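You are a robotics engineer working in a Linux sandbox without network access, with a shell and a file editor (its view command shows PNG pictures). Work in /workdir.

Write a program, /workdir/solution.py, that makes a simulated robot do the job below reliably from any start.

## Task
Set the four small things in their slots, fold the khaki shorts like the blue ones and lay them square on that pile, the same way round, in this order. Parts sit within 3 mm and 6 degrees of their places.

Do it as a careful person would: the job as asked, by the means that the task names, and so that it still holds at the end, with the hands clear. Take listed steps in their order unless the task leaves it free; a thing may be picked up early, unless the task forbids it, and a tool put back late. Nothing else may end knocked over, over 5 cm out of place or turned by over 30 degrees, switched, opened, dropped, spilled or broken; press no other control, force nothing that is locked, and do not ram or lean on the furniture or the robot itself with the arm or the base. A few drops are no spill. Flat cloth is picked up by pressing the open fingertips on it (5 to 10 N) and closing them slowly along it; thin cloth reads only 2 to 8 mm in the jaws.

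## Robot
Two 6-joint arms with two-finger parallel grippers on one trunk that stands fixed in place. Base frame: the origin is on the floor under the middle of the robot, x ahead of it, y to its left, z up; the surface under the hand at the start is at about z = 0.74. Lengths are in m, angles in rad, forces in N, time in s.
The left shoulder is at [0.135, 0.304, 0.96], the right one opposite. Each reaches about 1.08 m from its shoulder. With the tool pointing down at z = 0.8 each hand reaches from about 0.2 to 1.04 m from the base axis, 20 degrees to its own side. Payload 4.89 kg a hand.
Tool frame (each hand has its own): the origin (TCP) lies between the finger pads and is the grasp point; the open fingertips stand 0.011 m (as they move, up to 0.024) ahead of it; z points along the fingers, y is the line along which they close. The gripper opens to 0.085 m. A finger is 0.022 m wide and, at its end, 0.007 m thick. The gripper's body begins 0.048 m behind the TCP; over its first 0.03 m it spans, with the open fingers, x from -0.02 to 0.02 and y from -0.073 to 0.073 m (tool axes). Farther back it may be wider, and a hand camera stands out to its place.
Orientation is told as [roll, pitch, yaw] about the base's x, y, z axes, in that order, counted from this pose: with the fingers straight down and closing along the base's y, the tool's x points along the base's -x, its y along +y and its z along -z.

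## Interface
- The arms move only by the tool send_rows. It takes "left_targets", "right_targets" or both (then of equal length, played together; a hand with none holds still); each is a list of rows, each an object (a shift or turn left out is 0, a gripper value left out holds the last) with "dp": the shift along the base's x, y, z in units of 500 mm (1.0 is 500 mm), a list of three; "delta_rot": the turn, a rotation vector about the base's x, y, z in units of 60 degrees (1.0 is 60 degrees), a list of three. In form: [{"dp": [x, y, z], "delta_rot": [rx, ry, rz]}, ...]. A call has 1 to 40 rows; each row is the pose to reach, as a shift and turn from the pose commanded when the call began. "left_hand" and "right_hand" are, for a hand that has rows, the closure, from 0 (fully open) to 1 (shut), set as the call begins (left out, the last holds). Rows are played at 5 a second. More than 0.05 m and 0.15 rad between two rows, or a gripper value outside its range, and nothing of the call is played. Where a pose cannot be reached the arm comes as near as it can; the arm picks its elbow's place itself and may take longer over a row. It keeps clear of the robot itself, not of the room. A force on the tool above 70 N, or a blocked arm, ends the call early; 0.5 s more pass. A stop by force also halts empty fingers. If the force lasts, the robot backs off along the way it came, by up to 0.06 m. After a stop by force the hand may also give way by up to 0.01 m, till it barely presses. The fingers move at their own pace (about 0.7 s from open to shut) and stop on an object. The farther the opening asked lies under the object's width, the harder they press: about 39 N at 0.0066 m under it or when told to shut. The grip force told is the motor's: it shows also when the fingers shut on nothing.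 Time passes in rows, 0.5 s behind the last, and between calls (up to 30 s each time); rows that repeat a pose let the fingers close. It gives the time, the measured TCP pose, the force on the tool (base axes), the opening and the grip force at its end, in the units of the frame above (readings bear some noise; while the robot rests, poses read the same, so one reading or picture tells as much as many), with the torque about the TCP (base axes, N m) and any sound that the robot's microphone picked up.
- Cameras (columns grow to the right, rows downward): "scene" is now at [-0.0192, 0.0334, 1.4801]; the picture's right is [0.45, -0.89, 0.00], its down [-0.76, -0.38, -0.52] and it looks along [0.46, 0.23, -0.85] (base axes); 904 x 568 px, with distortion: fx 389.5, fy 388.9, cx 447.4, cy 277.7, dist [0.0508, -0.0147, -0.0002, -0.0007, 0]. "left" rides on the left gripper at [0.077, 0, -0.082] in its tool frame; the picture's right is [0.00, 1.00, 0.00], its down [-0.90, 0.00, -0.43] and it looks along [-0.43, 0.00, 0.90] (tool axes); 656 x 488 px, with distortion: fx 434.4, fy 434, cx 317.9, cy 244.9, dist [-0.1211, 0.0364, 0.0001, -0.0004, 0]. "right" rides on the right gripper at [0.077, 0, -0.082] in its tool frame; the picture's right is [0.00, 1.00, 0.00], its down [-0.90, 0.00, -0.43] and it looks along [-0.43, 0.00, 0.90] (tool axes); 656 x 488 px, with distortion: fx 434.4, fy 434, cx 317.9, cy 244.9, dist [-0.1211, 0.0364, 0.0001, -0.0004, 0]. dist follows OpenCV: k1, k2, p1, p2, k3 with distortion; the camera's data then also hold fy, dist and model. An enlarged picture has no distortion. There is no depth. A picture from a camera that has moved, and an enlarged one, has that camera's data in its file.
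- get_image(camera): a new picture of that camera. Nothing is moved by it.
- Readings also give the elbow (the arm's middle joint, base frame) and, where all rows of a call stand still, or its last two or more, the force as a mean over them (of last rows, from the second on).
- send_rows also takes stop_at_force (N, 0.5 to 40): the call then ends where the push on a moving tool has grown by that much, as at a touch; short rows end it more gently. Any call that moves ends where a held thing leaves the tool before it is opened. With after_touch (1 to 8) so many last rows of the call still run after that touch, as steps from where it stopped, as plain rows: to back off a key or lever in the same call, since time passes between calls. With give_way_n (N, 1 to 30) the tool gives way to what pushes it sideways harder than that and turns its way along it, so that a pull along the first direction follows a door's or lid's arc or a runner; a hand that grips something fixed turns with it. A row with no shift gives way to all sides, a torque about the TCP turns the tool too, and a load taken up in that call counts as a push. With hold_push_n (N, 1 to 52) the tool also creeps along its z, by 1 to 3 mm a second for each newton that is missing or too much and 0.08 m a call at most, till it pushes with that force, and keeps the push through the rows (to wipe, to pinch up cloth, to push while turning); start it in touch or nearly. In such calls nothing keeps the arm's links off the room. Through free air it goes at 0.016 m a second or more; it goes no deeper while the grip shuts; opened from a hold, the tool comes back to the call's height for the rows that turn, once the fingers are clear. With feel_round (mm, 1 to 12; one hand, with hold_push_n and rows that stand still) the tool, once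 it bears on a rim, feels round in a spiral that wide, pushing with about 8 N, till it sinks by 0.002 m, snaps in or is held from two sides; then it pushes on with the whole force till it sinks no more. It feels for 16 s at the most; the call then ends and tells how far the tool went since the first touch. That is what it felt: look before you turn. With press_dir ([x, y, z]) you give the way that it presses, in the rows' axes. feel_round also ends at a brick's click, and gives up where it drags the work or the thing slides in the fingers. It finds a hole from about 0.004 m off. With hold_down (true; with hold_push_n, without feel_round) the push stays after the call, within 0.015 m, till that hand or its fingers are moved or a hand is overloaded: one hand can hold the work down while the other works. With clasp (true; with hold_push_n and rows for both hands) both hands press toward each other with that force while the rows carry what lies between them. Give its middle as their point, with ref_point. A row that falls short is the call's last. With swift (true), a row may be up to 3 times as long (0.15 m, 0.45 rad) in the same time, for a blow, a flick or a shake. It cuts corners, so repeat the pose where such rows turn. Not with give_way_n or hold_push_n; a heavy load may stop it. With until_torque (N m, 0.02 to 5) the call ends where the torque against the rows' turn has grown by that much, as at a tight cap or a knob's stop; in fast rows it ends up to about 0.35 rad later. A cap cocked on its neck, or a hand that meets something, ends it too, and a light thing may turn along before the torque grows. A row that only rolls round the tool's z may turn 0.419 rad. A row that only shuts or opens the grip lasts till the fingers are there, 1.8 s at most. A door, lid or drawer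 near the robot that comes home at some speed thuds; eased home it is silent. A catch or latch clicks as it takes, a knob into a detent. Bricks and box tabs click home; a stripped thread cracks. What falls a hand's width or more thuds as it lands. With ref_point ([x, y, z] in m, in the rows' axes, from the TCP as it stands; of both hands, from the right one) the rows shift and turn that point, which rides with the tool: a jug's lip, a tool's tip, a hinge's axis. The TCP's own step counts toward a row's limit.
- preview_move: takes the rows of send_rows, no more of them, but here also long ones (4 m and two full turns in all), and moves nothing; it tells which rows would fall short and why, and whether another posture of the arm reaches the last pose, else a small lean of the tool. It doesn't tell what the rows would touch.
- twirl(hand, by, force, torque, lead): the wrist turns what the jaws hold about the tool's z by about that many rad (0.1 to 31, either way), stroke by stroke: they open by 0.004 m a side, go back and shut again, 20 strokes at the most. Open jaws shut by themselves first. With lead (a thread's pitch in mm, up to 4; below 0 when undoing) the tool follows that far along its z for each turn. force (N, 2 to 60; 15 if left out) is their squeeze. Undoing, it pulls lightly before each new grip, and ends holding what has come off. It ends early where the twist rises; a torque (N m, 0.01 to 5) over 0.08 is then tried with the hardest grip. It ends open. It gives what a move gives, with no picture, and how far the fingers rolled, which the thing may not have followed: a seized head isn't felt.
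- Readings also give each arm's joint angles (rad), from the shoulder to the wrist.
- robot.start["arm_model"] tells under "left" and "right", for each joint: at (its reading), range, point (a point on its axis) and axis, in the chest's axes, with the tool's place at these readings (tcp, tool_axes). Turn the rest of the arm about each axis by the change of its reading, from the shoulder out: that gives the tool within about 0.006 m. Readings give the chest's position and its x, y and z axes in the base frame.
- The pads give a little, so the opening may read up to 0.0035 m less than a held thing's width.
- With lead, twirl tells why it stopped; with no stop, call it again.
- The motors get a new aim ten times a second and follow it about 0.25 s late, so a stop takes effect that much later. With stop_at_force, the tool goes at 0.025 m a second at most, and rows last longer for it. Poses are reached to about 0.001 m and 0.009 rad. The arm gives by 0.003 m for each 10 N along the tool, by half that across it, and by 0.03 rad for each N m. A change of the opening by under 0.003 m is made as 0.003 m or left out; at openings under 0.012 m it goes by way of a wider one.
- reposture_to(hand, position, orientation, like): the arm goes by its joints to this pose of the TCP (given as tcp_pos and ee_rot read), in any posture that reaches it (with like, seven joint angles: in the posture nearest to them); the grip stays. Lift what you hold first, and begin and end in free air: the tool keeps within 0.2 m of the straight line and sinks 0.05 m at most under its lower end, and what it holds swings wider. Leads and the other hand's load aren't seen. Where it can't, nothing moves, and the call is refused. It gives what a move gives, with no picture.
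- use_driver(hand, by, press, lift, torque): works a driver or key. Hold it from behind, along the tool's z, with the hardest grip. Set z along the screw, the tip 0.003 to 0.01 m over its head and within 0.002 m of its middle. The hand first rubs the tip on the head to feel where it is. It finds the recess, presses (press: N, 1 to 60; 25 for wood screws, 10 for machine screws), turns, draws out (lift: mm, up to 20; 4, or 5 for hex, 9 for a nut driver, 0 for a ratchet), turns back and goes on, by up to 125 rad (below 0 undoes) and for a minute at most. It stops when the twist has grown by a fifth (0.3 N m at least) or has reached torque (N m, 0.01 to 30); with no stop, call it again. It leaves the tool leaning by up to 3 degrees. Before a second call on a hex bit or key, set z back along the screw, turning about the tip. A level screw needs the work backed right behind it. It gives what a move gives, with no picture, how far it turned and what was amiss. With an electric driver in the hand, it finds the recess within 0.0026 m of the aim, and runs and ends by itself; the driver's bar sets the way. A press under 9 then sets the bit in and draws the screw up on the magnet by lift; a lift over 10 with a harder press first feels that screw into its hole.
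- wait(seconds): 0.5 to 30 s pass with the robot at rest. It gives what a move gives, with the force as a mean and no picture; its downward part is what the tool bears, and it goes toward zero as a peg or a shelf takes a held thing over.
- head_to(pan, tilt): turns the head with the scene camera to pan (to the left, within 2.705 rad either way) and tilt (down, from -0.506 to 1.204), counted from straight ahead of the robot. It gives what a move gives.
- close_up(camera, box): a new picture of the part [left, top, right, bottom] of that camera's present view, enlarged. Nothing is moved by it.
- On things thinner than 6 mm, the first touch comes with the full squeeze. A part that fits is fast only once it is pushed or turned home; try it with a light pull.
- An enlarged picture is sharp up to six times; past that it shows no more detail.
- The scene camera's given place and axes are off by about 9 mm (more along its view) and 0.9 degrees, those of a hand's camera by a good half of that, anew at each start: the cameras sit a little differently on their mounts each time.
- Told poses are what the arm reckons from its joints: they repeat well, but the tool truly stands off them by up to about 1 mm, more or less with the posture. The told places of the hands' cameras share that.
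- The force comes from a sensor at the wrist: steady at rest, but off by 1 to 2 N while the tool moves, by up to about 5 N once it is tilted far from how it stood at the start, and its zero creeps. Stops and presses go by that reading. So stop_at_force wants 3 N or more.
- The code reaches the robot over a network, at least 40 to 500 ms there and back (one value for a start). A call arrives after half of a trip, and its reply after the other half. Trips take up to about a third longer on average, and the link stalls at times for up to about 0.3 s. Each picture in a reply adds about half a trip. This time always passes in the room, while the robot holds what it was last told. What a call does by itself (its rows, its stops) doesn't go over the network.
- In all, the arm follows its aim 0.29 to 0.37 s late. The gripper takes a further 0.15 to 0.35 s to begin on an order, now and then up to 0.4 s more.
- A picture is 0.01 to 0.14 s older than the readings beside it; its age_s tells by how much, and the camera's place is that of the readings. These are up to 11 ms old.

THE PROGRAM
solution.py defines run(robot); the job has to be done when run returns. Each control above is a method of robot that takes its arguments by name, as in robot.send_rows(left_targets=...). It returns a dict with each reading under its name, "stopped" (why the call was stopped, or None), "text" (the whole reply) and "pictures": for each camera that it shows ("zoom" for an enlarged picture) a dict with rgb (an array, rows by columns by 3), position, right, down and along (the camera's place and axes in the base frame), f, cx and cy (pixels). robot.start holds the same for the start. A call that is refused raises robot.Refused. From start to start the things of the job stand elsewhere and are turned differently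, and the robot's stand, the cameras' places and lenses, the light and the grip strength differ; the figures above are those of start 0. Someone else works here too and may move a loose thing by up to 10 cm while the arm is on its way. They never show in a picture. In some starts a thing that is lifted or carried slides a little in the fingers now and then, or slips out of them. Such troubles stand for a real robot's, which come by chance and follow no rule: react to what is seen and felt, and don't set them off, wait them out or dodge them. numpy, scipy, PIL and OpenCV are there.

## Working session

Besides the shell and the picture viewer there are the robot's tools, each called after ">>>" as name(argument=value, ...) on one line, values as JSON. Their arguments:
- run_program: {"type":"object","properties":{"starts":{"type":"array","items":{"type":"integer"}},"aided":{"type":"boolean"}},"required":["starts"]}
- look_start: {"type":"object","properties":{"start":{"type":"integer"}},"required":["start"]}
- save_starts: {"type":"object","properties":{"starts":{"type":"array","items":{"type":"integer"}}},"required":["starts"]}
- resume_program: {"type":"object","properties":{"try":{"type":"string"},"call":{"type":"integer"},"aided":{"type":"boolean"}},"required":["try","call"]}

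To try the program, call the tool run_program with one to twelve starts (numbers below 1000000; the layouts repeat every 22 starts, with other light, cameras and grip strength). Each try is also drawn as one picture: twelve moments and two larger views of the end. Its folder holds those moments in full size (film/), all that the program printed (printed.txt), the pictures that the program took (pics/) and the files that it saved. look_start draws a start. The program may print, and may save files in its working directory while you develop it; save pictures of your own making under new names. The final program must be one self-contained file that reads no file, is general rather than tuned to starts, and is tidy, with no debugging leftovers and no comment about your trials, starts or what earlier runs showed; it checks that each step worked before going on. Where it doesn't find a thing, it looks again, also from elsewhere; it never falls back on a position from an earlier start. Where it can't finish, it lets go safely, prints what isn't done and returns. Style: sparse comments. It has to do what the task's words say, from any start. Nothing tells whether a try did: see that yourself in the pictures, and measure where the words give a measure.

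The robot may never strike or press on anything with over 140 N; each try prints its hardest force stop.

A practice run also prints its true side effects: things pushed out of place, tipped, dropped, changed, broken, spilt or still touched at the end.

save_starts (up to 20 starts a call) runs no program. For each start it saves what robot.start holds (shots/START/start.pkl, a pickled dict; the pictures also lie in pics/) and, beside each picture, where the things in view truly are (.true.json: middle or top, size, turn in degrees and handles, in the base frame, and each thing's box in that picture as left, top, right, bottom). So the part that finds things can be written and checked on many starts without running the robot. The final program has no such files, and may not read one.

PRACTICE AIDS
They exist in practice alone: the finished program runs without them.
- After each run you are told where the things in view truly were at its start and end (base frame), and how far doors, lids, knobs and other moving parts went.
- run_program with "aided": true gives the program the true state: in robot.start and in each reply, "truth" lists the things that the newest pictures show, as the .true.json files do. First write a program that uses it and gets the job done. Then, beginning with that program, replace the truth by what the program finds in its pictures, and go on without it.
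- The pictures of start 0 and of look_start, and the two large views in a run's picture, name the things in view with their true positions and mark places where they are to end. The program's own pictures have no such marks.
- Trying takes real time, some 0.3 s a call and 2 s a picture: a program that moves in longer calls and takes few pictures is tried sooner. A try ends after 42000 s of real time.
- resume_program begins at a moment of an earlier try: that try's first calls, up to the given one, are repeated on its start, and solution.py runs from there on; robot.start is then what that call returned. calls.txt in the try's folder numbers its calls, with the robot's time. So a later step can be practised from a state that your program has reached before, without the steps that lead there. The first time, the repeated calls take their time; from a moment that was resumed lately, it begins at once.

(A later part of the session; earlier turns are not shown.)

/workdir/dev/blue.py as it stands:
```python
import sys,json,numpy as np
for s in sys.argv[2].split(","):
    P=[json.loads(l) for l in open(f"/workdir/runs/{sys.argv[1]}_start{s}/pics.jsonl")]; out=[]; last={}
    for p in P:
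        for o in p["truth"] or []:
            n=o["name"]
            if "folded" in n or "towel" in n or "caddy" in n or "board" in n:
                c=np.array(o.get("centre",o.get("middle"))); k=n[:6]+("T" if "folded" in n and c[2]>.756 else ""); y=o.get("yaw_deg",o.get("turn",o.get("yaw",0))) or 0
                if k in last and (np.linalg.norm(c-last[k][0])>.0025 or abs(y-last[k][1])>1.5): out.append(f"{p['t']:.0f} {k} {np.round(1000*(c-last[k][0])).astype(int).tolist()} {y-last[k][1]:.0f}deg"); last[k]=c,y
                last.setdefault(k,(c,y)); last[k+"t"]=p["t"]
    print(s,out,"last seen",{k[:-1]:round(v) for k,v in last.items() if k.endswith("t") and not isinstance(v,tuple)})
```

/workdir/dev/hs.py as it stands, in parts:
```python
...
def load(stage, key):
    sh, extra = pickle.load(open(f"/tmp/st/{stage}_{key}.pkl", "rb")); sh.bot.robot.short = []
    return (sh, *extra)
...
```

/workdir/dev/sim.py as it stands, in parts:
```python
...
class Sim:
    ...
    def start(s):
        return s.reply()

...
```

>>> run_program(starts=[180,181,182,183,184,185,188,189,190,193,194,197], aided=true)

```text
start 180: the program ran to its end; ended at 674 s after 385 calls; force stops 0; side effects: shorts is still touched; picture: runs/021_start180/film.png
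truly, at the start (base frame, m): sorting magnet middle [0.652, 0.243, 0.758], turned -126.0 degrees; yellow chalk middle [0.624, 0.159, 0.749], turned 99.0 degrees; insulating tape middle [0.683, 0.085, 0.761], turned -90.0 degrees; rubbing stone middle [0.753, 0.25, 0.759], turned 154.0 degrees; khaki work shorts middle [0.789, -0.128, 0.775], its own corners (two of the hem, then the upper outer ends) [[0.78, -0.177, 0.741], [0.901, -0.158, 0.741], [0.899, -0.049, 0.744], [0.749, -0.039, 0.743]], the middle of its top edge [0.859, -0.1, 0.741], 18% lying open; small board middle [0.795, 0.13, 0.746], turned -90.0 degrees; slotted caddy middle [0.873, 0.13, 0.759], turned -90.0 degrees
truly, at the end (base frame, m): sorting magnet middle [0.841, 0.186, 0.77], turned 90.0 degrees; yellow chalk middle [0.841, 0.085, 0.769], turned 90.0 degrees; insulating tape middle [0.899, 0.18, 0.769], turned -64.0 degrees; rubbing stone middle [0.898, 0.086, 0.77], turned 90.0 degrees; khaki work shorts middle [0.704, -0.023, 1.323], its own corners (two of the hem, then the upper outer ends) [[0.725, -0.078, 0.98], [0.635, -0.078, 1.193], [0.685, 0.009, 1.627], [0.601, -0.024, 1.288]], the middle of its top edge [0.647, -0.003, 1.473], 10% lying open
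cap

start 181: the program ran to its end; ended at 402 s after 253 calls; force stops 0; side effects: none; picture: runs/021_start181/film.png
truly, at the start (base frame, m): sorting magnet middle [0.626, -0.039, 0.757], turned 54.0 degrees; yellow chalk middle [0.726, 0.145, 0.761], turned -99.0 degrees; insulating tape middle [0.633, 0.035, 0.761], turned -90.0 degrees; rubbing stone middle [0.611, 0.13, 0.762], turned -24.0 degrees; khaki work shorts middle [0.709, 0.554, 0.775], its own corners (two of the hem, then the upper outer ends) [[0.757, 0.54, 0.741], [0.75, 0.661, 0.741], [0.641, 0.67, 0.744], [0.617, 0.522, 0.743]], the middle of its top edge [0.688, 0.626, 0.741], 17% lying open; small board middle [0.745, 0.08, 0.746], turned -90.0 degrees; slotted caddy middle [0.823, 0.08, 0.759], turned -90.0 degrees
truly, at the end (base frame, m): sorting magnet middle [0.791, 0.134, 0.77], turned 90.0 degrees; yellow chalk middle [0.791, 0.035, 0.769], turned -90.0 degrees; insulating tape middle [0.847, 0.129, 0.769], turned -57.0 degrees; rubbing stone middle [0.849, 0.035, 0.77], turned -90.0 degrees; khaki work shorts middle [0.813, 0.983, 0.782], its own corners (two of the hem, then the upper outer ends) [[0.873, 0.808, 0.785], [0.857, 0.805, 0.793], [0.966, 0.934, 0.774], [0.945, 0.921, 0.798]], the middle of its top edge [0.956, 1.094, 0.795], 31% lying open

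start 182: the program ran to its end; ended at 559 s after 367 calls; force stops 0; side effects: shorts is still touched; picture: runs/021_start182/film.png
truly, at the start (base frame, m): sorting magnet middle [0.404, 0.103, 0.762], turned -172.0 degrees; yellow chalk middle [0.443, 0.2, 0.758], turned 84.0 degrees; insulating tape middle [0.397, -0.02, 0.761], turned -170.0 degrees; rubbing stone middle [0.373, 0.161, 0.762], turned 154.0 degrees; khaki work shorts middle [0.461, 0.596, 0.775], its own corners (two of the hem, then the upper outer ends) [[0.413, 0.61, 0.741], [0.42, 0.489, 0.741], [0.529, 0.48, 0.744], [0.553, 0.628, 0.743]], the middle of its top edge [0.482, 0.524, 0.741], 17% lying open; small board middle [0.495, 0.08, 0.746], turned -90.0 degrees; slotted caddy middle [0.573, 0.08, 0.759], turned -90.0 degrees
truly, at the end (base frame, m): sorting magnet middle [0.541, 0.134, 0.77], turned -92.0 degrees; yellow chalk middle [0.541, 0.035, 0.769], turned -90.0 degrees; insulating tape middle [0.598, 0.13, 0.769], turned -165.0 degrees; rubbing stone middle [0.598, 0.035, 0.77], turned 90.0 degrees; khaki work shorts middle [0.835, 0.303, 0.751], its own corners (two of the hem, then the upper outer ends) [[0.91, 0.181, 0.741], [0.725, 0.108, 0.753], [0.856, 0.148, 0.761], [0.863, 0.353, 0.77]], the middle of its top edge [0.993, 0.249, 0.77], 33% lying open; slotted caddy middle [0.573, 0.08, 0.759], turned -90.0 degrees; small board middle [0.495, 0.08, 0.746], turned -90.0 degrees
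cap

start 183: the program ran to its end; ended at 545 s after 346 calls; force stops 0; side effects: shorts is still touched; picture: runs/021_start183/film.png
truly, at the start (base frame, m): sorting magnet middle [0.326, 0.054, 0.762], turned 11.0 degrees; yellow chalk middle [0.428, 0.104, 0.761], turned -73.0 degrees; insulating tape middle [0.322, -0.014, 0.761], turned -107.0 degrees; rubbing stone middle [0.309, 0.162, 0.762], turned -3.0 degrees; khaki work shorts middle [0.409, 0.554, 0.775], its own corners (two of the hem, then the upper outer ends) [[0.457, 0.54, 0.741], [0.45, 0.661, 0.741], [0.341, 0.67, 0.744], [0.317, 0.522, 0.743]], the middle of its top edge [0.388, 0.626, 0.741], 17% lying open; slotted caddy middle [0.523, 0.08, 0.759], turned -90.0 degrees; small board middle [0.445, 0.08, 0.746], turned -90.0 degrees
truly, at the end (base frame, m): insulating tape middle [0.548, 0.13, 0.769], turned -79.0 degrees; khaki work shorts middle [0.77, 0.221, 0.752], its own corners (two of the hem, then the upper outer ends) [[0.695, 0.087, 0.747], [0.635, 0.096, 0.754], [0.833, 0.063, 0.747], [0.847, 0.12, 0.776]], the middle of its top edge [0.966, 0.201, 0.77], 30% lying open; slotted caddy middle [0.523, 0.08, 0.759], turned -90.0 degrees
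cap

start 184: the program ran to its end; ended at 574 s after 364 calls; force stops 0; side effects: none; picture: runs/021_start184/film.png
truly, at the start (base frame, m): sorting magnet middle [0.326, 0.186, 0.762], turned -167.0 degrees; yellow chalk middle [0.43, 0.176, 0.761], turned -81.0 degrees; insulating tape middle [0.303, 0.074, 0.761], turned 113.0 degrees; rubbing stone middle [0.304, -0.045, 0.755], turned -10.0 degrees; khaki work shorts middle [0.409, 0.554, 0.775], its own corners (two of the hem, then the upper outer ends) [[0.457, 0.54, 0.741], [0.45, 0.661, 0.741], [0.341, 0.67, 0.744], [0.317, 0.522, 0.743]], the middle of its top edge [0.388, 0.626, 0.741], 17% lying open; slotted caddy middle [0.523, 0.08, 0.759], turned -90.0 degrees; small board middle [0.445, 0.08, 0.746], turned -90.0 degrees
truly, at the end (base frame, m): sorting magnet middle [0.49, 0.134, 0.77], turned -89.0 degrees; yellow chalk middle [0.491, 0.034, 0.769], turned -89.0 degrees; insulating tape middle [0.548, 0.13, 0.769], turned 107.0 degrees; rubbing stone middle [0.548, 0.035, 0.77], turned 91.0 degrees; khaki work shorts middle [0.752, 0.412, 0.751], its own corners (two of the hem, then the upper outer ends) [[0.893, 0.206, 0.767], [0.789, 0.681, 0.768], [0.57, 0.294, 0.758], [0.563, 0.32, 0.747]], the middle of its top edge [0.571, 0.488, 0.764], 49% lying open; slotted caddy middle [0.523, 0.08, 0.759], turned -90.0 degrees; small board middle [0.445, 0.08, 0.746], turned -90.0 degrees
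cap

start 185: the program ran to its end; ended at 350 s after 252 calls; force stops 0; side effects: none; picture: runs/021_start185/film.png
truly, at the start (base frame, m): sorting magnet middle [0.368, 0.03, 0.762], turned 116.0 degrees; yellow chalk middle [0.366, 0.207, 0.761], turned 127.0 degrees; insulating tape middle [0.243, 0.035, 0.759], turned 103.0 degrees; rubbing stone middle [0.268, 0.216, 0.762], turned -131.0 degrees; khaki work shorts middle [0.322, -0.149, 0.775], its own corners (two of the hem, then the upper outer ends) [[0.31, -0.198, 0.741], [0.431, -0.188, 0.741], [0.438, -0.079, 0.744], [0.289, -0.058, 0.743]], the middle of its top edge [0.394, -0.127, 0.741], 18% lying open; slotted caddy middle [0.473, 0.13, 0.759], turned -90.0 degrees
truly, at the end (base frame, m): sorting magnet middle [0.441, 0.186, 0.77], turned 90.0 degrees; yellow chalk middle [0.442, 0.086, 0.769], turned 90.0 degrees; insulating tape middle [0.497, 0.181, 0.769], turned 71.0 degrees; rubbing stone middle [0.499, 0.085, 0.77], turned -90.0 degrees

start 188: the program ran to its end; ended at 558 s after 328 calls; force stops 0; side effects: shorts is still touched; picture: runs/021_start188/film.png
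truly, at the start (base frame, m): sorting magnet middle [0.796, -0.01, 0.762], turned -12.0 degrees; yellow chalk middle [0.826, 0.063, 0.761], turned 72.0 degrees; insulating tape middle [0.712, 0.004, 0.761], turned -136.0 degrees; rubbing stone middle [0.705, 0.133, 0.762], turned 133.0 degrees; khaki work shorts middle [0.782, -0.186, 0.775], its own corners (two of the hem, then the upper outer ends) [[0.768, -0.234, 0.741], [0.89, -0.225, 0.741], [0.898, -0.117, 0.744], [0.749, -0.094, 0.743]], the middle of its top edge [0.853, -0.164, 0.741], 17% lying open; small board middle [0.845, 0.08, 0.746], turned -90.0 degrees; slotted caddy middle [0.923, 0.08, 0.759], turned -90.0 degrees
truly, at the end (base frame, m): sorting magnet middle [0.892, 0.135, 0.77], turned 90.0 degrees; yellow chalk middle [0.891, 0.035, 0.769], turned 90.0 degrees; insulating tape middle [0.948, 0.13, 0.769], turned -120.0 degrees; rubbing stone middle [0.948, 0.035, 0.77], turned 90.0 degrees; khaki work shorts middle [0.758, -0.011, 1.547], its own corners (two of the hem, then the upper outer ends) [[0.711, -0.041, 1.524], [0.797, 0.048, 1.32], [0.678, -0.097, 1.529], [0.72, -0.065, 1.471]], the middle of its top edge [0.829, -0.087, 1.535], 11% lying open
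cap

start 189: the program ran to its end; ended at 562 s after 384 calls; force stops 0; side effects: none; picture: runs/021_start189/film.png
truly, at the start (base frame, m): sorting magnet middle [0.369, 0.015, 0.761], turned 46.0 degrees; yellow chalk middle [0.359, 0.18, 0.761], turned -98.0 degrees; insulating tape middle [0.283, 0.085, 0.761], turned -90.0 degrees; rubbing stone middle [0.251, 0.173, 0.762], turned -125.0 degrees; khaki work shorts middle [0.359, 0.604, 0.775], its own corners (two of the hem, then the upper outer ends) [[0.407, 0.59, 0.741], [0.4, 0.711, 0.741], [0.291, 0.72, 0.744], [0.267, 0.572, 0.743]], the middle of its top edge [0.338, 0.676, 0.741], 17% lying open; slotted caddy middle [0.473, 0.13, 0.759], turned -90.0 degrees; small board middle [0.395, 0.13, 0.746], turned -90.0 degrees
truly, at the end (base frame, m): insulating tape middle [0.498, 0.179, 0.769], turned -60.0 degrees; rubbing stone middle [0.498, 0.084, 0.77], turned 90.0 degrees; khaki work shorts middle [0.748, 0.238, 0.753], its own corners (two of the hem, then the upper outer ends) [[0.692, 0.104, 0.752], [0.733, 0.136, 0.751], [0.817, 0.074, 0.745], [0.816, 0.111, 0.766]], the middle of its top edge [0.935, 0.203, 0.763], 28% lying open; slotted caddy middle [0.473, 0.13, 0.759], turned -90.0 degrees
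cap

start 190: the program ran to its end; ended at 659 s after 452 calls; force stops 0; side effects: shorts is still touched; picture: runs/021_start190/film.png
truly, at the start (base frame, m): sorting magnet middle [0.447, 0.353, 0.757], turned -14.0 degrees; yellow chalk middle [0.393, 0.252, 0.761], turned 15.0 degrees; insulating tape middle [0.444, 0.134, 0.761], turned -164.0 degrees; rubbing stone middle [0.361, 0.353, 0.759], turned -137.0 degrees; khaki work shorts middle [0.459, 0.704, 0.775], its own corners (two of the hem, then the upper outer ends) [[0.507, 0.69, 0.741], [0.5, 0.811, 0.741], [0.391, 0.82, 0.744], [0.367, 0.672, 0.743]], the middle of its top edge [0.438, 0.776, 0.741], 17% lying open; slotted caddy middle [0.573, 0.23, 0.759], turned -90.0 degrees; small board middle [0.495, 0.23, 0.746], turned -90.0 degrees
truly, at the end (base frame, m): sorting magnet middle [0.545, 0.257, 0.77], turned -92.0 degrees; yellow chalk middle [0.54, 0.159, 0.769], turned -92.0 degrees; insulating tape middle [0.601, 0.251, 0.769], turned -106.0 degrees; rubbing stone middle [0.597, 0.158, 0.77], turned 88.0 degrees; khaki work shorts middle [0.49, -0.055, 0.822], its own corners (two of the hem, then the upper outer ends) [[0.702, -0.175, 0.752], [0.693, -0.102, 0.759], [0.382, -0.12, 0.989], [0.38, -0.092, 0.978]], the middle of its top edge [0.383, 0.064, 0.999], 29% lying open; small board middle [0.496, 0.21, 0.746], turned -92.0 degrees; slotted caddy middle [0.574, 0.203, 0.759], turned -92.0 degrees
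cap

start 193: the program ran to its end; ended at 320 s after 215 calls; force stops 0; side effects: none; picture: runs/021_start193/film.png
truly, at the start (base frame, m): sorting magnet middle [0.392, -0.061, 0.756], turned -3.0 degrees; yellow chalk middle [0.461, 0.172, 0.761], turned -94.0 degrees; insulating tape middle [0.444, 0.079, 0.761], turned 126.0 degrees; rubbing stone middle [0.352, 0.164, 0.762], turned -18.0 degrees; khaki work shorts middle [0.461, 0.596, 0.775], its own corners (two of the hem, then the upper outer ends) [[0.413, 0.61, 0.741], [0.42, 0.489, 0.741], [0.529, 0.48, 0.744], [0.553, 0.628, 0.743]], the middle of its top edge [0.482, 0.524, 0.741], 17% lying open; small board middle [0.495, 0.08, 0.746], turned -90.0 degrees; slotted caddy middle [0.573, 0.08, 0.759], turned -90.0 degrees
truly, at the end (base frame, m): sorting magnet middle [0.541, 0.135, 0.77], turned -90.0 degrees; yellow chalk middle [0.541, 0.035, 0.769], turned -90.0 degrees; insulating tape middle [0.598, 0.129, 0.769], turned 134.0 degrees; rubbing stone middle [0.598, 0.035, 0.77], turned -90.0 degrees; khaki work shorts middle [0.557, 0.95, 0.781], its own corners (two of the hem, then the upper outer ends) [[0.627, 0.783, 0.779], [0.622, 0.781, 0.794], [0.721, 0.907, 0.772], [0.695, 0.92, 0.79]], the middle of its top edge [0.69, 1.095, 0.792], 31% lying open

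start 194: the program ran to its end; ended at 573 s after 338 calls; force stops 0; side effects: none; picture: runs/021_start194/film.png
truly, at the start (base frame, m): sorting magnet middle [0.48, 0.025, 0.762], turned -84.0 degrees; yellow chalk middle [0.327, 0.138, 0.749], turned -90.0 degrees; insulating tape middle [0.341, 0.034, 0.758], turned 1.0 degrees; rubbing stone middle [0.406, 0.139, 0.762], turned 169.0 degrees; khaki work shorts middle [0.459, 0.604, 0.775], its own corners (two of the hem, then the upper outer ends) [[0.507, 0.59, 0.741], [0.5, 0.711, 0.741], [0.391, 0.72, 0.744], [0.367, 0.572, 0.743]], the middle of its top edge [0.438, 0.676, 0.741], 17% lying open; small board middle [0.495, 0.13, 0.746], turned -90.0 degrees; slotted caddy middle [0.573, 0.13, 0.759], turned -90.0 degrees
truly, at the end (base frame, m): insulating tape middle [0.598, 0.18, 0.769], turned 125.0 degrees; khaki work shorts middle [0.834, 0.284, 0.75], its own corners (two of the hem, then the upper outer ends) [[0.808, 0.149, 0.752], [0.73, 0.113, 0.752], [0.897, 0.124, 0.761], [0.899, 0.161, 0.762]], the middle of its top edge [1.03, 0.254, 0.755], 33% lying open; folded work shorts middle [0.498, 1.035, 0.764], turned -94.0 degrees; folded work shorts middle [0.529, 1.01, 0.748], turned -98.0 degrees; towel middle [0.523, 1.3, 0.76], its own corners [[0.453, 1.342, 0.741], [0.411, 1.248, 0.756], [0.668, 1.259, 0.741], [0.619, 1.388, 0.741]], 28% lying open
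cap

start 197: the program ran to its end; ended at 580 s after 419 calls; force stops 0; side effects: shorts is still touched; picture: runs/021_start197/film.png
truly, at the start (base frame, m): sorting magnet middle [0.42, 0.18, 0.762], turned -127.0 degrees; yellow chalk middle [0.407, 0.301, 0.758], turned -43.0 degrees; insulating tape middle [0.368, 0.102, 0.761], turned -10.0 degrees; rubbing stone middle [0.324, 0.303, 0.758], turned -157.0 degrees; khaki work shorts middle [0.396, -0.078, 0.775], its own corners (two of the hem, then the upper outer ends) [[0.385, -0.127, 0.741], [0.506, -0.114, 0.741], [0.51, -0.005, 0.744], [0.361, 0.013, 0.743]], the middle of its top edge [0.468, -0.053, 0.741], 18% lying open; slotted caddy middle [0.523, 0.18, 0.759], turned -90.0 degrees; small board middle [0.445, 0.18, 0.746], turned -90.0 degrees
truly, at the end (base frame, m): khaki work shorts middle [0.564, -0.001, 1.269], its own corners (two of the hem, then the upper outer ends) [[0.632, 0.034, 1.643], [0.586, -0.06, 0.953], [0.52, -0.006, 1.01], [0.457, 0.022, 1.248]], the middle of its top edge [0.555, 0.101, 1.15], 12% lying open
cap
```

```bash
cd /workdir; for d in runs/021*; do echo "== ${d##*start}"; sed -n '/\] done/,$p' $d/log.txt | python3 -c "
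import sys,re
out=[]
for l in sys.stdin:
    m=re.match(r'\[([\d.]+)\|\d+\] (.*?) \| L \[.*?\] \[.*?\] (\S+) R \[.*?\] \[.*?\] (\S+)',l)
    if not m: out.append(l.strip()); continue
    t,a,wl,wr=m.groups(); k=a.split()[0]
    if k in('TROUBLE','END','STOPPED','ASTRAY'): out.append(f'@{float(t):.0f} {a[:90]}\n')
    elif k=='face': out.append(a)
    elif k=='pinch': out.append('p'+a.split()[1][0]+'%.1f'%(1000*float(wl if 'left' in a else wr)))
    elif k=='pack' and '[' in a: out.append('PACK '+a.split('] ',1)[1])
    elif k=='edges': out.append(a)
    elif k in('laid','hanging','halved','drawn','spread','done'): out.append(k+('@%.0f'%float(t) if k in('laid','done') else ''))
print(' '.join(out))
"; done
```

```text
== 180
done@236 @251 ASTRAY 5 8 0.0028 s end (1 is at the shoulder); short by 0.029 m and 0.349 rad) right_tcp_
 @253 ASTRAY 1 3 0.0064 s end (1 is at the shoulder); short by 0.006 m and 0.052 rad) right_tcp_
 spread laid@326 face True 0.012 pl3.1 halved pr4.7 pl8.2 hanging PACK 0.003 [0.0097, -0.0658] 0.0084 -0.0132 0.0004 False pr10.1 pl9.4 drawn PACK 0.0065 [-0.0105, 0.0019] 0.0087 -0.0192 0.0 True edges [-0.0001, 0.0179, -0.0043, 0.0279] [0.0088, 0.0079, 0.0838] 0.0028 @465 TROUBLE the shorts don't lie square on the pile
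 pl6.2 spread spread laid@650 face False -0.0004 pl8.2 @660 TROUBLE the shorts lie face down

== 181
done@143 spread spread laid@244 face True 0.0098 pl2.8 halved pr6.3 pl6.6 hanging PACK 0.003 [0.0073, -0.0675] 0.0066 -0.0146 0.0 True pr10.9 pl7.7 drawn @373 ASTRAY 3 8 0.0149 s end (1 is at the shoulder); short by 0.015 m and 0.122 rad) right_tcp_
 PACK 0.0043 [0.0037, 0.0142] 0.0123 -0.0121 0.0 False edges [-0.0121, -0.019, -0.0039, 0.0037] [-0.0121, -0.0082, -0.0731] 0.0 @380 END None

== 182
done@131 spread laid@202 face True 0.014 pl3.3 halved pr9.6 pr8.5 pl6.7 hanging PACK 0.0137 [-0.0355, 0.0313] 0.0253 -0.0704 0.0784 True @280 TROUBLE the fold came out untidy
 pl5.2 @335 STOPPED stopped in row 6 (left hand): the arm was blocked; the commanded pose is now the m
 spread laid@373 face False -0.0013 pl4.4 @381 TROUBLE the shorts lie face down
 spread spread laid@463 face True 0.0069 pl3.3 halved pr10.7 pr10.7 pl6.7 hanging PACK 0.0111 [0.0149, 0.0536] 0.0499 -0.0208 0.201 True @539 TROUBLE the fold came out untidy

== 183
done@114 spread laid@204 face True 0.0121 pl3.2 halved pr9.1 pr8.8 pl8.4 hanging PACK 0.0053 [0.0169, -0.0175] 0.0124 -0.0211 0.0 True pl11.2 drawn PACK 0.003 [0.0151, -0.0013] 0.0102 -0.0169 0.0016 False edges [-0.0116, -0.0014, 0.0102, 0.0001] [-0.0041, -0.0073, -0.0703] 0.0 @302 TROUBLE forced
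 pl2.8 spread laid@375 face False -0.0002 pl3.5 @384 TROUBLE the shorts lie face down
 spread laid@447 face True 0.0106 pl4.6 halved pr9.1 pr8.8 pl13.3 hanging PACK 0.0098 [0.0257, 0.0191] 0.0305 -0.038 0.0 True @525 TROUBLE the fold came out untidy

== 184
done@144 spread laid@227 face True 0.0112 pl2.6 halved pr6.9 pl9.6 hanging PACK 0.003 [0.0058, -0.0053] 0.0038 -0.0155 0.0 True pl8.3 drawn PACK 0.0023 [0.0043, -0.0024] 0.0026 -0.0156 0.0 False edges [-0.0211, -0.0117, -0.0027, -0.0045] [-0.0151, -0.0135, -0.0958] 0.0 @325 TROUBLE the shorts don't lie square on the pile
 pl3.6 @346 ASTRAY 9 19 0.0216 s end (1 is at the shoulder); short by 0.021 m and 0.07 rad) right_tcp_
 @347 ASTRAY 1 12 0.0874 s end (1 is at the shoulder); short by 0.087 m and 0.279 rad) right_tcp
 @347 STOPPED out of reach
 @347 TROUBLE out of reach
 @349 ASTRAY 1 14 0.0523 s end (1 is at the shoulder); short by 0.052 m and 0.157 rad) right_tcp
 @349 STOPPED out of reach
 @349 TROUBLE out of reach
 @351 ASTRAY 1 14 0.0557 s end (1 is at the shoulder); short by 0.056 m and 0.175 rad) right_tcp
 @351 STOPPED out of reach
 @351 TROUBLE out of reach
 @353 ASTRAY 1 14 0.0558 s end (1 is at the shoulder); short by 0.055 m and 0.175 rad) right_tcp
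 @353 STOPPED out of reach
 @353 TROUBLE out of reach
 @356 ASTRAY 1 14 0.0549 s end (1 is at the shoulder); short by 0.055 m and 0.175 rad) right_tcp
 @356 STOPPED out of reach
 @356 TROUBLE out of reach
 @358 ASTRAY 1 14 0.0547 s end (1 is at the shoulder); short by 0.055 m and 0.175 rad) right_tcp
 @358 STOPPED out of reach
 @358 TROUBLE out of reach
 @360 ASTRAY 1 14 0.054 s end (1 is at the shoulder); short by 0.054 m and 0.175 rad) right_tcp_
 @360 STOPPED out of reach
 @360 TROUBLE out of reach
 @362 ASTRAY 1 14 0.0541 s end (1 is at the shoulder); short by 0.054 m and 0.175 rad) right_tcp
 @362 STOPPED out of reach
 @362 TROUBLE out of reach
 @365 ASTRAY 1 14 0.0538 s end (1 is at the shoulder); short by 0.053 m and 0.175 rad) right_tcp
 @365 STOPPED out of reach
 @365 TROUBLE out of reach
 @367 ASTRAY 1 14 0.0529 s end (1 is at the shoulder); short by 0.053 m and 0.157 rad) right_tcp
 @367 STOPPED out of reach
 @367 TROUBLE out of reach
 @369 ASTRAY 1 14 0.0469 s end (1 is at the shoulder); short by 0.047 m and 0.14 rad) right_tcp_
 @369 STOPPED out of reach
 @369 TROUBLE out of reach
 @372 ASTRAY 1 14 0.0463 s end (1 is at the shoulder); short by 0.046 m and 0.14 rad) right_tcp_
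 @372 STOPPED out of reach
 @372 TROUBLE out of reach
 @374 ASTRAY 1 14 0.0451 s end (1 is at the shoulder); short by 0.046 m and 0.14 rad) right_tcp_
 @374 STOPPED out of reach
 @374 TROUBLE out of reach
 @376 ASTRAY 1 14 0.0445 s end (1 is at the shoulder); short by 0.045 m and 0.14 rad) right_tcp_
 @376 STOPPED out of reach
 @376 TROUBLE out of reach
 @378 ASTRAY 1 14 0.0447 s end (1 is at the shoulder); short by 0.044 m and 0.14 rad) right_tcp_
 @378 STOPPED out of reach
 @378 TROUBLE out of reach
 @380 ASTRAY 1 14 0.0437 s end (1 is at the shoulder); short by 0.044 m and 0.14 rad) right_tcp_
 @380 STOPPED out of reach
 @380 TROUBLE out of reach
 @383 ASTRAY 1 14 0.0429 s end (1 is at the shoulder); short by 0.043 m and 0.14 rad) right_tcp_
 @383 STOPPED out of reach
 @383 TROUBLE out of reach
 @385 ASTRAY 1 14 0.0426 s end (1 is at the shoulder); short by 0.043 m and 0.14 rad) right_tcp_
 @385 STOPPED out of reach
 @385 TROUBLE out of reach
 @387 ASTRAY 1 14 0.0423 s end (1 is at the shoulder); short by 0.042 m and 0.122 rad) right_tcp
 @387 STOPPED out of reach
 @387 TROUBLE out of reach
 @389 ASTRAY 1 14 0.041 s end (1 is at the shoulder); short by 0.041 m and 0.122 rad) right_tcp_
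 @389 STOPPED out of reach
 @389 TROUBLE out of reach
 @392 ASTRAY 1 14 0.0414 s end (1 is at the shoulder); short by 0.041 m and 0.122 rad) right_tcp
 @392 STOPPED out of reach
 @392 TROUBLE out of reach
 @394 ASTRAY 1 14 0.0299 s end (1 is at the shoulder); short by 0.03 m and 0.087 rad) right_tcp_
 @395 ASTRAY 1 13 0.0687 s end (1 is at the shoulder); short by 0.069 m and 0.209 rad) right_tcp
 @395 STOPPED out of reach
 @395 TROUBLE out of reach
 @397 ASTRAY 1 14 0.0239 s end (1 is at the shoulder); short by 0.024 m and 0.07 rad) right_tcp_
 @398 ASTRAY 1 13 0.0484 s end (1 is at the shoulder); short by 0.048 m and 0.157 rad) right_tcp
 @398 STOPPED out of reach
 @398 TROUBLE out of reach
 @402 ASTRAY 9 14 0.0066 s end (1 is at the shoulder); short by 0.007 m and 0.017 rad) right_tcp
 @404 ASTRAY 1 5 0.0506 s end (1 is at the shoulder); short by 0.05 m and 0.157 rad) right_tcp_p
 @404 STOPPED out of reach
 @404 TROUBLE out of reach
 spread laid@481 face False -0.001 pl4.3 @490 TROUBLE the shorts lie face down
 spread laid@555 face True 0.0065 pl4.0 halved
== 185
done@138 spread laid@236 face True 0.0116 pl2.9 halved pr4.4 pl7.7 hanging @296 ASTRAY 13 13 0.0287 ]] head pan, tilt: [0.0, 0.349]
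 @302 ASTRAY 9 9 0.0292 ]] head pan, tilt: [0.0, 0.349]
 PACK 0.0039 [0.0098, -0.0109] 0.0055 -0.0212 0.0033 True pl7.7 drawn PACK 0.0024 [0.004, 0.0048] 0.0077 -0.0119 0.0014 False edges [-0.0101, -0.0044, -0.0006, 0.0033] [-0.0073, -0.0016, -0.0406] 0.0 @330 END None

== 188
done@132 @146 ASTRAY 3 8 0.0072 s end (1 is at the shoulder); short by 0.021 m and 0.279 rad) right_tcp_
 @147 ASTRAY 1 5 0.0213 s end (1 is at the shoulder); short by 0.017 m and 0.209 rad) right_tcp_
 @148 ASTRAY 1 5 0.011 s end (1 is at the shoulder); short by 0.009 m and 0.105 rad) right_tcp_p
 @149 ASTRAY 1 4 0.0316 s end (1 is at the shoulder); short by 0.024 m and 0.314 rad) right_tcp_
 @150 ASTRAY 1 4 0.0139 s end (1 is at the shoulder); short by 0.011 m and 0.14 rad) right_tcp_p
 @151 ASTRAY 1 4 0.0058 s end (1 is at the shoulder); short by 0.005 m and 0.052 rad) right_tcp_
 @153 ASTRAY 1 3 0.0173 s end (1 is at the shoulder); short by 0.015 m and 0.175 rad) right_tcp_
 @153 STOPPED refused: row 1 steps farther than a row can; nothing moved
 pl13.3 spread laid@230 face False 0.006 pl3.3 @240 TROUBLE the shorts lie face down
 spread spread laid@337 @339 TROUBLE the waistband doesn't lie flat
 @344 ASTRAY 6 8 0.0063 s end (1 is at the shoulder); short by 0.02 m and 0.0 rad) right_tcp_pos
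 @345 ASTRAY 1 2 0.0215 s end (1 is at the shoulder); short by 0.022 m and 0.0 rad) right_tcp_po
 @346 ASTRAY 1 1 0.0498 s end (1 is at the shoulder); short by 0.05 m and 0.0 rad) right_tcp_pos
 @346 STOPPED out of reach
 pl6.3 spread laid@430 face True 0.0062 pl4.8 halved pr10.0 pr9.6 pl5.9 hanging PACK 0.0068 [0.0213, -0.0637] 0.0184 -0.0387 0.0 True @520 TROUBLE the fold came out untidy
 @526 ASTRAY 1 8 0.0423 s end (1 is at the shoulder); short by 0.052 m and 0.192 rad) right_tcp_
 @526 STOPPED out of reach
 pl7.8
== 189
done@131 spread laid@202 face True 0.0127 pl2.9 halved pr7.3 pl6.0 hanging @264 ASTRAY 13 13 0.0126  head pan, tilt: [0.002, 0.349]
 @270 ASTRAY 9 9 0.0128  head pan, tilt: [0.002, 0.349]
 PACK 0.0038 [0.0084, -0.0171] 0.0068 -0.0168 0.0045 True pl6.8 drawn PACK 0.0031 [0.0018, -0.0131] 0.0049 -0.0134 0.0 False edges [-0.0159, -0.0011, -0.0026, -0.0051] [-0.0112, -0.0127, -0.1046] 0.0 @294 TROUBLE forced
 pl7.3 @315 ASTRAY 9 19 0.0212 s end (1 is at the shoulder); short by 0.02 m and 0.07 rad) right_tcp_p
 @316 ASTRAY 1 12 0.0898 s end (1 is at the shoulder); short by 0.09 m and 0.262 rad) right_tcp_
 @316 STOPPED out of reach
 @316 TROUBLE out of reach
 @318 ASTRAY 1 14 0.0553 s end (1 is at the shoulder); short by 0.055 m and 0.175 rad) right_tcp
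 @318 STOPPED out of reach
 @318 TROUBLE out of reach
 @320 ASTRAY 1 14 0.0538 s end (1 is at the shoulder); short by 0.054 m and 0.157 rad) right_tcp
 @320 STOPPED out of reach
 @320 TROUBLE out of reach
 @322 ASTRAY 1 14 0.0533 s end (1 is at the shoulder); short by 0.054 m and 0.157 rad) right_tcp
 @322 STOPPED out of reach
 @322 TROUBLE out of reach
 @324 ASTRAY 1 14 0.0538 s end (1 is at the shoulder); short by 0.053 m and 0.157 rad) right_tcp
 @324 STOPPED out of reach
 @324 TROUBLE out of reach
 @326 ASTRAY 1 14 0.0523 s end (1 is at the shoulder); short by 0.052 m and 0.157 rad) right_tcp
 @326 STOPPED out of reach
 @326 TROUBLE out of reach
 @328 ASTRAY 1 14 0.0552 s end (1 is at the shoulder); short by 0.056 m and 0.175 rad) right_tcp
 @328 STOPPED out of reach
 @328 TROUBLE out of reach
 @330 ASTRAY 1 14 0.0556 s end (1 is at the shoulder); short by 0.055 m and 0.175 rad) right_tcp
 @330 STOPPED out of reach
 @330 TROUBLE out of reach
 @332 ASTRAY 1 14 0.0549 s end (1 is at the shoulder); short by 0.055 m and 0.175 rad) right_tcp
 @332 STOPPED out of reach
 @332 TROUBLE out of reach
 @334 ASTRAY 1 14 0.0553 s end (1 is at the shoulder); short by 0.055 m and 0.157 rad) right_tcp
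 @334 STOPPED out of reach
 @334 TROUBLE out of reach
 @336 ASTRAY 1 14 0.0532 s end (1 is at the shoulder); short by 0.054 m and 0.157 rad) right_tcp
 @336 STOPPED out of reach
 @336 TROUBLE out of reach
 @338 ASTRAY 1 14 0.0542 s end (1 is at the shoulder); short by 0.054 m and 0.157 rad) right_tcp
 @338 STOPPED out of reach
 @338 TROUBLE out of reach
 @340 ASTRAY 1 14 0.0475 s end (1 is at the shoulder); short by 0.048 m and 0.14 rad) right_tcp_
 @340 STOPPED out of reach
 @340 TROUBLE out of reach
 @342 ASTRAY 1 14 0.0466 s end (1 is at the shoulder); short by 0.047 m and 0.14 rad) right_tcp_
 @342 STOPPED out of reach
 @342 TROUBLE out of reach
 @344 ASTRAY 1 14 0.0468 s end (1 is at the shoulder); short by 0.046 m and 0.14 rad) right_tcp_
 @344 STOPPED out of reach
 @344 TROUBLE out of reach
 @346 ASTRAY 1 14 0.0453 s end (1 is at the shoulder); short by 0.046 m and 0.14 rad) right_tcp_
 @346 STOPPED out of reach
 @346 TROUBLE out of reach
 @348 ASTRAY 1 14 0.0454 s end (1 is at the shoulder); short by 0.045 m and 0.14 rad) right_tcp_
 @348 STOPPED out of reach
 @348 TROUBLE out of reach
 @350 ASTRAY 1 14 0.0434 s end (1 is at the shoulder); short by 0.044 m and 0.14 rad) right_tcp_
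 @350 STOPPED out of reach
 @350 TROUBLE out of reach
 @352 ASTRAY 1 14 0.0445 s end (1 is at the shoulder); short by 0.044 m and 0.14 rad) right_tcp_
 @352 STOPPED out of reach
 @352 TROUBLE out of reach
 @354 ASTRAY 1 14 0.0432 s end (1 is at the shoulder); short by 0.043 m and 0.122 rad) right_tcp
 @354 STOPPED out of reach
 @354 TROUBLE out of reach
 @356 ASTRAY 1 14 0.0423 s end (1 is at the shoulder); short by 0.042 m and 0.122 rad) right_tcp
 @356 STOPPED out of reach
 @356 TROUBLE out of reach
 @358 ASTRAY 1 14 0.0415 s end (1 is at the shoulder); short by 0.042 m and 0.122 rad) right_tcp
 @358 STOPPED out of reach
 @358 TROUBLE out of reach
 @360 ASTRAY 1 14 0.0416 s end (1 is at the shoulder); short by 0.041 m and 0.122 rad) right_tcp
 @360 STOPPED out of reach
 @360 TROUBLE out of reach
 @362 ASTRAY 1 14 0.0401 s end (1 is at the shoulder); short by 0.039 m and 0.122 rad) right_tcp
 @362 STOPPED out of reach
 @362 TROUBLE out of reach
 @365 ASTRAY 1 14 0.037 s end (1 is at the shoulder); short by 0.038 m and 0.105 rad) right_tcp_
 @366 ASTRAY 1 13 0.0744 s end (1 is at the shoulder); short by 0.075 m and 0.227 rad) right_tcp
 @366 STOPPED out of reach
 @366 TROUBLE out of reach
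 @368 ASTRAY 1 14 0.0244 s end (1 is at the shoulder); short by 0.024 m and 0.07 rad) right_tcp_
 @368 ASTRAY 1 13 0.0488 s end (1 is at the shoulder); short by 0.049 m and 0.14 rad) right_tcp_
 @368 STOPPED out of reach
 @368 TROUBLE out of reach
 spread laid@424 face False -0.0014 pl6.5 @432 TROUBLE the shorts lie face down
 spread laid@493 face True 0.009 pl3.9 halved pr9.6 pr8.8 pl6.5 hanging
== 190
done@230 spread laid@303 face True 0.0119 pl2.7 halved pr4.4 pl9.5 hanging PACK 0.0027 [0.0072, -0.0815] 0.0066 -0.0135 0.0104 False pr8.8 pl10.5 drawn PACK 0.0059 [0.004, 0.0244] 0.0177 -0.0189 0.0 False @422 TROUBLE the fold came out untidy
 pl4.4 spread spread laid@520 face False -0.0013 pl7.1 @528 TROUBLE the shorts lie face down
 spread laid@610 face True 0.0099 pl4.1 halved pr5.1 pl10.5 hanging
== 193
done@132 spread laid@207 face True 0.0126 pl3.2 halved pr4.7 pl7.5 hanging PACK 0.0049 [0.018, -0.0057] 0.0146 -0.0169 0.001 True pl7.3 drawn PACK 0.0053 [0.0123, 0.0127] 0.0137 -0.024 0.0 False edges [-0.0028, -0.0081, 0.0125, 0.0069] [0.0045, -0.0008, 0.0309] 0.0 @299 ASTRAY 8 8 0.0094 s end (1 is at the shoulder); short by 0.005 m and 0.0 rad) right_tcp_po
 @301 END None

== 194
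done@146 spread laid@225 face True 0.0103 pl3.2 halved pr4.7 pl6.5 hanging PACK 0.0043 [0.0092, -0.0205] 0.0055 -0.0189 0.0023 True pl7.3 drawn @318 ASTRAY 7 8 0.0053 s end (1 is at the shoulder); short by 0.025 m and 0.0 rad) right_tcp_po
 @319 ASTRAY 1 1 0.0247 s end (1 is at the shoulder); short by 0.025 m and 0.017 rad) right_tcp_
 PACK 0.0048 [-0.0032, -0.0186] 0.001 -0.016 0.0 False edges [-0.0062, 0.0089, -0.006, -0.004] [-0.0062, -0.0059, -0.0451] 0.014 @322 TROUBLE the shorts don't lie square on the pile
 @325 ASTRAY 6 8 0.0037 s end (1 is at the shoulder); short by 0.026 m and 0.0 rad) right_tcp_po
 @326 ASTRAY 1 2 0.0238 s end (1 is at the shoulder); short by 0.023 m and 0.0 rad) right_tcp_po
 @328 ASTRAY 1 1 0.0501 s end (1 is at the shoulder); short by 0.05 m and 0.0 rad) right_tcp_pos
 @328 STOPPED out of reach
 pl3.5 spread laid@406 face False -0.0027 pl6.7 @416 TROUBLE the shorts lie face down
 spread laid@483 face True 0.0075 pl4.0 halved pr6.7 pl7.5 hanging
== 197
done@148 @158 ASTRAY 8 10 0.0294 s end (1 is at the shoulder); short by 0.03 m and 0.07 rad) right joint
 @158 ASTRAY 1 2 0.1371 s end (1 is at the shoulder); short by 0.137 m and 0.332 rad) right join
 @158 STOPPED out of reach
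 spread laid@224 face False 0.001 pl2.9 @232 TROUBLE the shorts lie face down
 spread laid@296 face True 0.0114 pl2.4 halved pr11.5 pr10.8 pl7.9 hanging PACK 0.0085 [0.0162, 0.0309] 0.0272 -0.0279 0.1848 True @374 TROUBLE the fold came out untidy
 @383 ASTRAY 6 7 0.0479 s end (1 is at the shoulder); short by 0.063 m and 0.209 rad) right join
 @383 STOPPED out of reach
 pr9.6 @520 TROUBLE the hanging corner couldn't be caught
```

```bash
cd /workdir
python3 - <<'EOF'
import pickle,glob,numpy as np
f=sorted(glob.glob("/workdir/shots/*/start.pkl"))[0]; st=pickle.load(open(f,"rb"))
for h in ("left","right"):
    m=st["arm_model"][h]
    print(h,[k for k in m])
    for j in m["joints"] if "joints" in m else []: print({k:np.round(v,3).tolist() for k,v in j.items()})
    print(m["tcp"],m["tool_axes"])
EOF
head -3 runs/021_start194/calls.txt | cut -c1-200; ls runs/021_start194; ls dev
```

```text
left ['at', 'range', 'point', 'axis', 'slides', 'tcp', 'tool_axes']
[0.5186, 0.5563, 0.1094] [[-1.0, -0.0001, 0.0006], [-0.0001, 1.0, -0.0004], [-0.0006, -0.0004, -1.0]]
right ['at', 'range', 'point', 'axis', 'slides', 'tcp', 'tool_axes']
[0.5606, -0.006, 0.0461] [[-1.0, -0.0002, -0.0007], [-0.0002, 1.0, 0.0002], [0.0007, 0.0002, -1.0]]
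1 2.1 s send_rows
2 3.6 s head_to
3 3.9 s get_image
calls.txt
film
film.png
log.txt
pics
pics.jsonl
printed.txt
solution.py
__pycache__
blue.py
c1.py
c2.py
c3.py
c4.py
c5.py
c6.py
c7.py
cloth.py
crop.py
data.py
exp10.py
exp9.py
h1.py
h2.py
h3.py
hs.py
jit.py
kin.py
lg.py
lib.py
mont.py
mounts.pkl
mv.py
per.py
pile.py
pk.py
real.py
rp.py
s1.py
s10.py
s11.py
s12.py
s13.py
s2.py
s3.py
s4.py
s5.py
s6.py
s7.py
s8.py
s9.py
sim.py
smoke.py
sol.py
t10.py
t10b.py
t9.py
tr.py
v1.py
vis.py
w1.py
w2.py
w3.py
w4.py
wrist.py
x1.py
x10.py
x11.py
x12.py
x13.py
x14.py
x15.py
x16.py
x17.py
x2.py
x3.py
x4.py
x5.py
x6.py
x7.py
x8.py
x9.py
xs.py
```

```bash
cd /workdir; python3 - <<'EOF'
import pickle,glob,numpy as np
f=sorted(glob.glob("/workdir/shots/*/start.pkl"))[0]; st=pickle.load(open(f,"rb"))
for h in ("left","right"):
    m=st["arm_model"][h]
    for k in ('at','range','point','axis','slides'): print(h,k,np.round(np.array(m[k],float),3).tolist())
print([k for k in st])
EOF
cat dev/kin.py
```

```text
left at [-0.573, -0.061, 0.0, 1.818, 1.757, 1.571, -0.573]
left range [[-2.967, 2.967], [-1.658, 1.955], [0.0, 0.0], [0.035, 2.862], [-1.152, 4.765], [-2.967, 2.967], [-3.054, 3.054]]
left point [[0.06, 0.42, 0.0], [0.135, 0.304, 0.0], [0.135, 0.304, 0.0], [0.042, 0.4, 0.424], [0.366, 0.609, 0.352], [0.435, 0.502, 0.352], [0.519, 0.556, 0.251]]
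left axis [[0.0, 0.0, -1.0], [-0.542, 0.84, 0.0], [0.0, 0.0, 0.0], [-0.542, 0.84, 0.0], [0.542, -0.84, 0.0], [0.84, 0.542, -0.001], [0.001, 0.0, 1.0]]
left slides [0.0, 0.0, 0.0, 0.0, 0.0, 0.0, 0.0]
right at [0.483, 0.381, 0.0, 1.464, 1.846, 1.571, 0.483]
right range [[-2.967, 2.967], [-1.658, 1.955], [0.0, 0.0], [0.035, 2.862], [-1.152, 4.765], [-2.967, 2.967], [-3.054, 3.054]]
right point [[0.06, -0.42, 0.0], [-0.004, -0.298, 0.0], [-0.004, -0.298, 0.0], [0.197, -0.34, 0.394], [0.531, -0.165, 0.288], [0.472, -0.052, 0.288], [0.56, -0.006, 0.188]]
right axis [[0.0, 0.0, 1.0], [-0.465, 0.886, 0.0], [0.0, 0.0, 0.0], [-0.465, 0.886, 0.0], [0.465, -0.886, 0.0], [-0.886, -0.465, -0.001], [0.001, 0.0, -1.0]]
right slides [0.0, 0.0, 0.0, 0.0, 0.0, 0.0, 0.0]
['stopped', 'text', 'clock', 'left_tcp_pos', 'left_ee_rot', 'left_force', 'left_torque', 'left_width', 'left_gripper_force', 'left_joint angles', 'left_elbow', 'right_tcp_pos', 'right_ee_rot', 'right_force', 'right_torque', 'right_width', 'right_gripper_force', 'right_joint angles', 'right_elbow', 'chest position', 'chest axes', 'head pan, tilt', 'pictures', 'arm_model']
import numpy as np, pickle
from scipy.spatial.transform import Rotation as Rot
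AM = pickle.load(open("/workdir/shots/0/start.pkl", "rb"))["arm_model"]
CH = np.array([0, 0, 0.96])
IDX = [0, 1, 3, 4, 5, 6]

def rod(a, t):
    K = np.array([[0, -a[2], a[1]], [a[2], 0, -a[0]], [-a[1], a[0], 0]])
    return np.eye(3) + np.sin(t) * K + (1 - np.cos(t)) * K @ K

class Arm:
    def __init__(s, h, am=AM):
        m = am[h]
        s.at = np.array(m["at"])[IDX]; s.rng = np.array(m["range"])[IDX]
        s.pt = np.array(m["point"])[IDX] + CH; s.ax = np.array(m["axis"])[IDX]
        s.ax /= np.linalg.norm(s.ax, axis=1)[:, None]
        s.tcp = np.array(m["tcp"]) + CH; s.R = np.array(m["tool_axes"]).T
    def fk(s, q):
        R, t = np.eye(3), np.zeros(3); P, A = [], []
        for i in range(6):
            P.append(R @ s.pt[i] + t); A.append(R @ s.ax[i])
            Q = rod(s.ax[i], q[i] - s.at[i])
            t = t + R @ (s.pt[i] - Q @ s.pt[i]); R = R @ Q
        return R @ s.tcp + t, R @ s.R, np.array(P), np.array(A)
    def ik(s, p, R, q, n=60):
        q = np.array(q, float)
        for _ in range(n):
            x, Q, P, A = s.fk(q)
            e = np.r_[p - x, 0.3 * Rot.from_matrix(R @ Q.T).as_rotvec()]
            if np.linalg.norm(e) < 1e-4: break
            J = np.vstack([np.cross(A, x - P).T, 0.3 * A.T])
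            d = J.T @ np.linalg.solve(J @ J.T + 1e-4 * np.eye(6), e)
            q = np.clip(q + d * min(1, 0.3 / np.abs(d).max()), s.rng[:, 0], s.rng[:, 1])
        return q, np.linalg.norm(e)
```

```bash
cd /workdir/dev; python3 pk.py 021 4 400 'pile:-1:0,pack:-1:0,drawn:0:0,pack:-1:1' 194,180,184,190; python3 blue.py 021 180,181,182,183,184,185,188,189,190,193,194,197
```

```text
180 ['458 foldedT [-26, 23, 0] 2deg', '465 folded [-7, 6, 0] 1deg'] last seen {'slotte': 657, 'small ': 657, 'foldedT': 480, 'folded': 474, 'towel': 480}
181 [] last seen {'slotte': 398, 'small ': 398, 'foldedT': 375, 'folded': 375, 'towel': 368}
182 [] last seen {'slotte': 553, 'small ': 553, 'foldedT': 537, 'folded': 537}
183 [] last seen {'slotte': 539, 'small ': 482, 'foldedT': 522, 'folded': 522, 'towel': 315}
184 [] last seen {'slotte': 557, 'small ': 557, 'foldedT': 333, 'folded': 333, 'towel': 319}
185 [] last seen {'slotte': 345, 'small ': 345, 'foldedT': 324, 'folded': 324, 'towel': 320}
188 [] last seen {'slotte': 533, 'small ': 533, 'foldedT': 516, 'folded': 516}
189 ['289 foldedT [-11, 8, 0] 0deg', '289 folded [-4, 4, 0] -1deg'] last seen {'slotte': 553, 'small ': 553, 'foldedT': 499, 'folded': 499, 'towel': 289}
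190 ['628 small  [1, -20, 0] -2deg', '628 slotte [1, -27, 0] -2deg'] last seen {'slotte': 641, 'small ': 641, 'foldedT': 435, 'folded': 430, 'towel': 417}
193 [] last seen {'slotte': 316, 'small ': 316, 'foldedT': 296, 'folded': 296}
194 ['315 foldedT [-48, 38, 0] 1deg', '322 folded [-9, 6, 0] 0deg'] last seen {'slotte': 542, 'small ': 542, 'foldedT': 570, 'folded': 570, 'towel': 570}
197 [] last seen {'slotte': 400, 'small ': 400, 'foldedT': 370, 'folded': 370}
```

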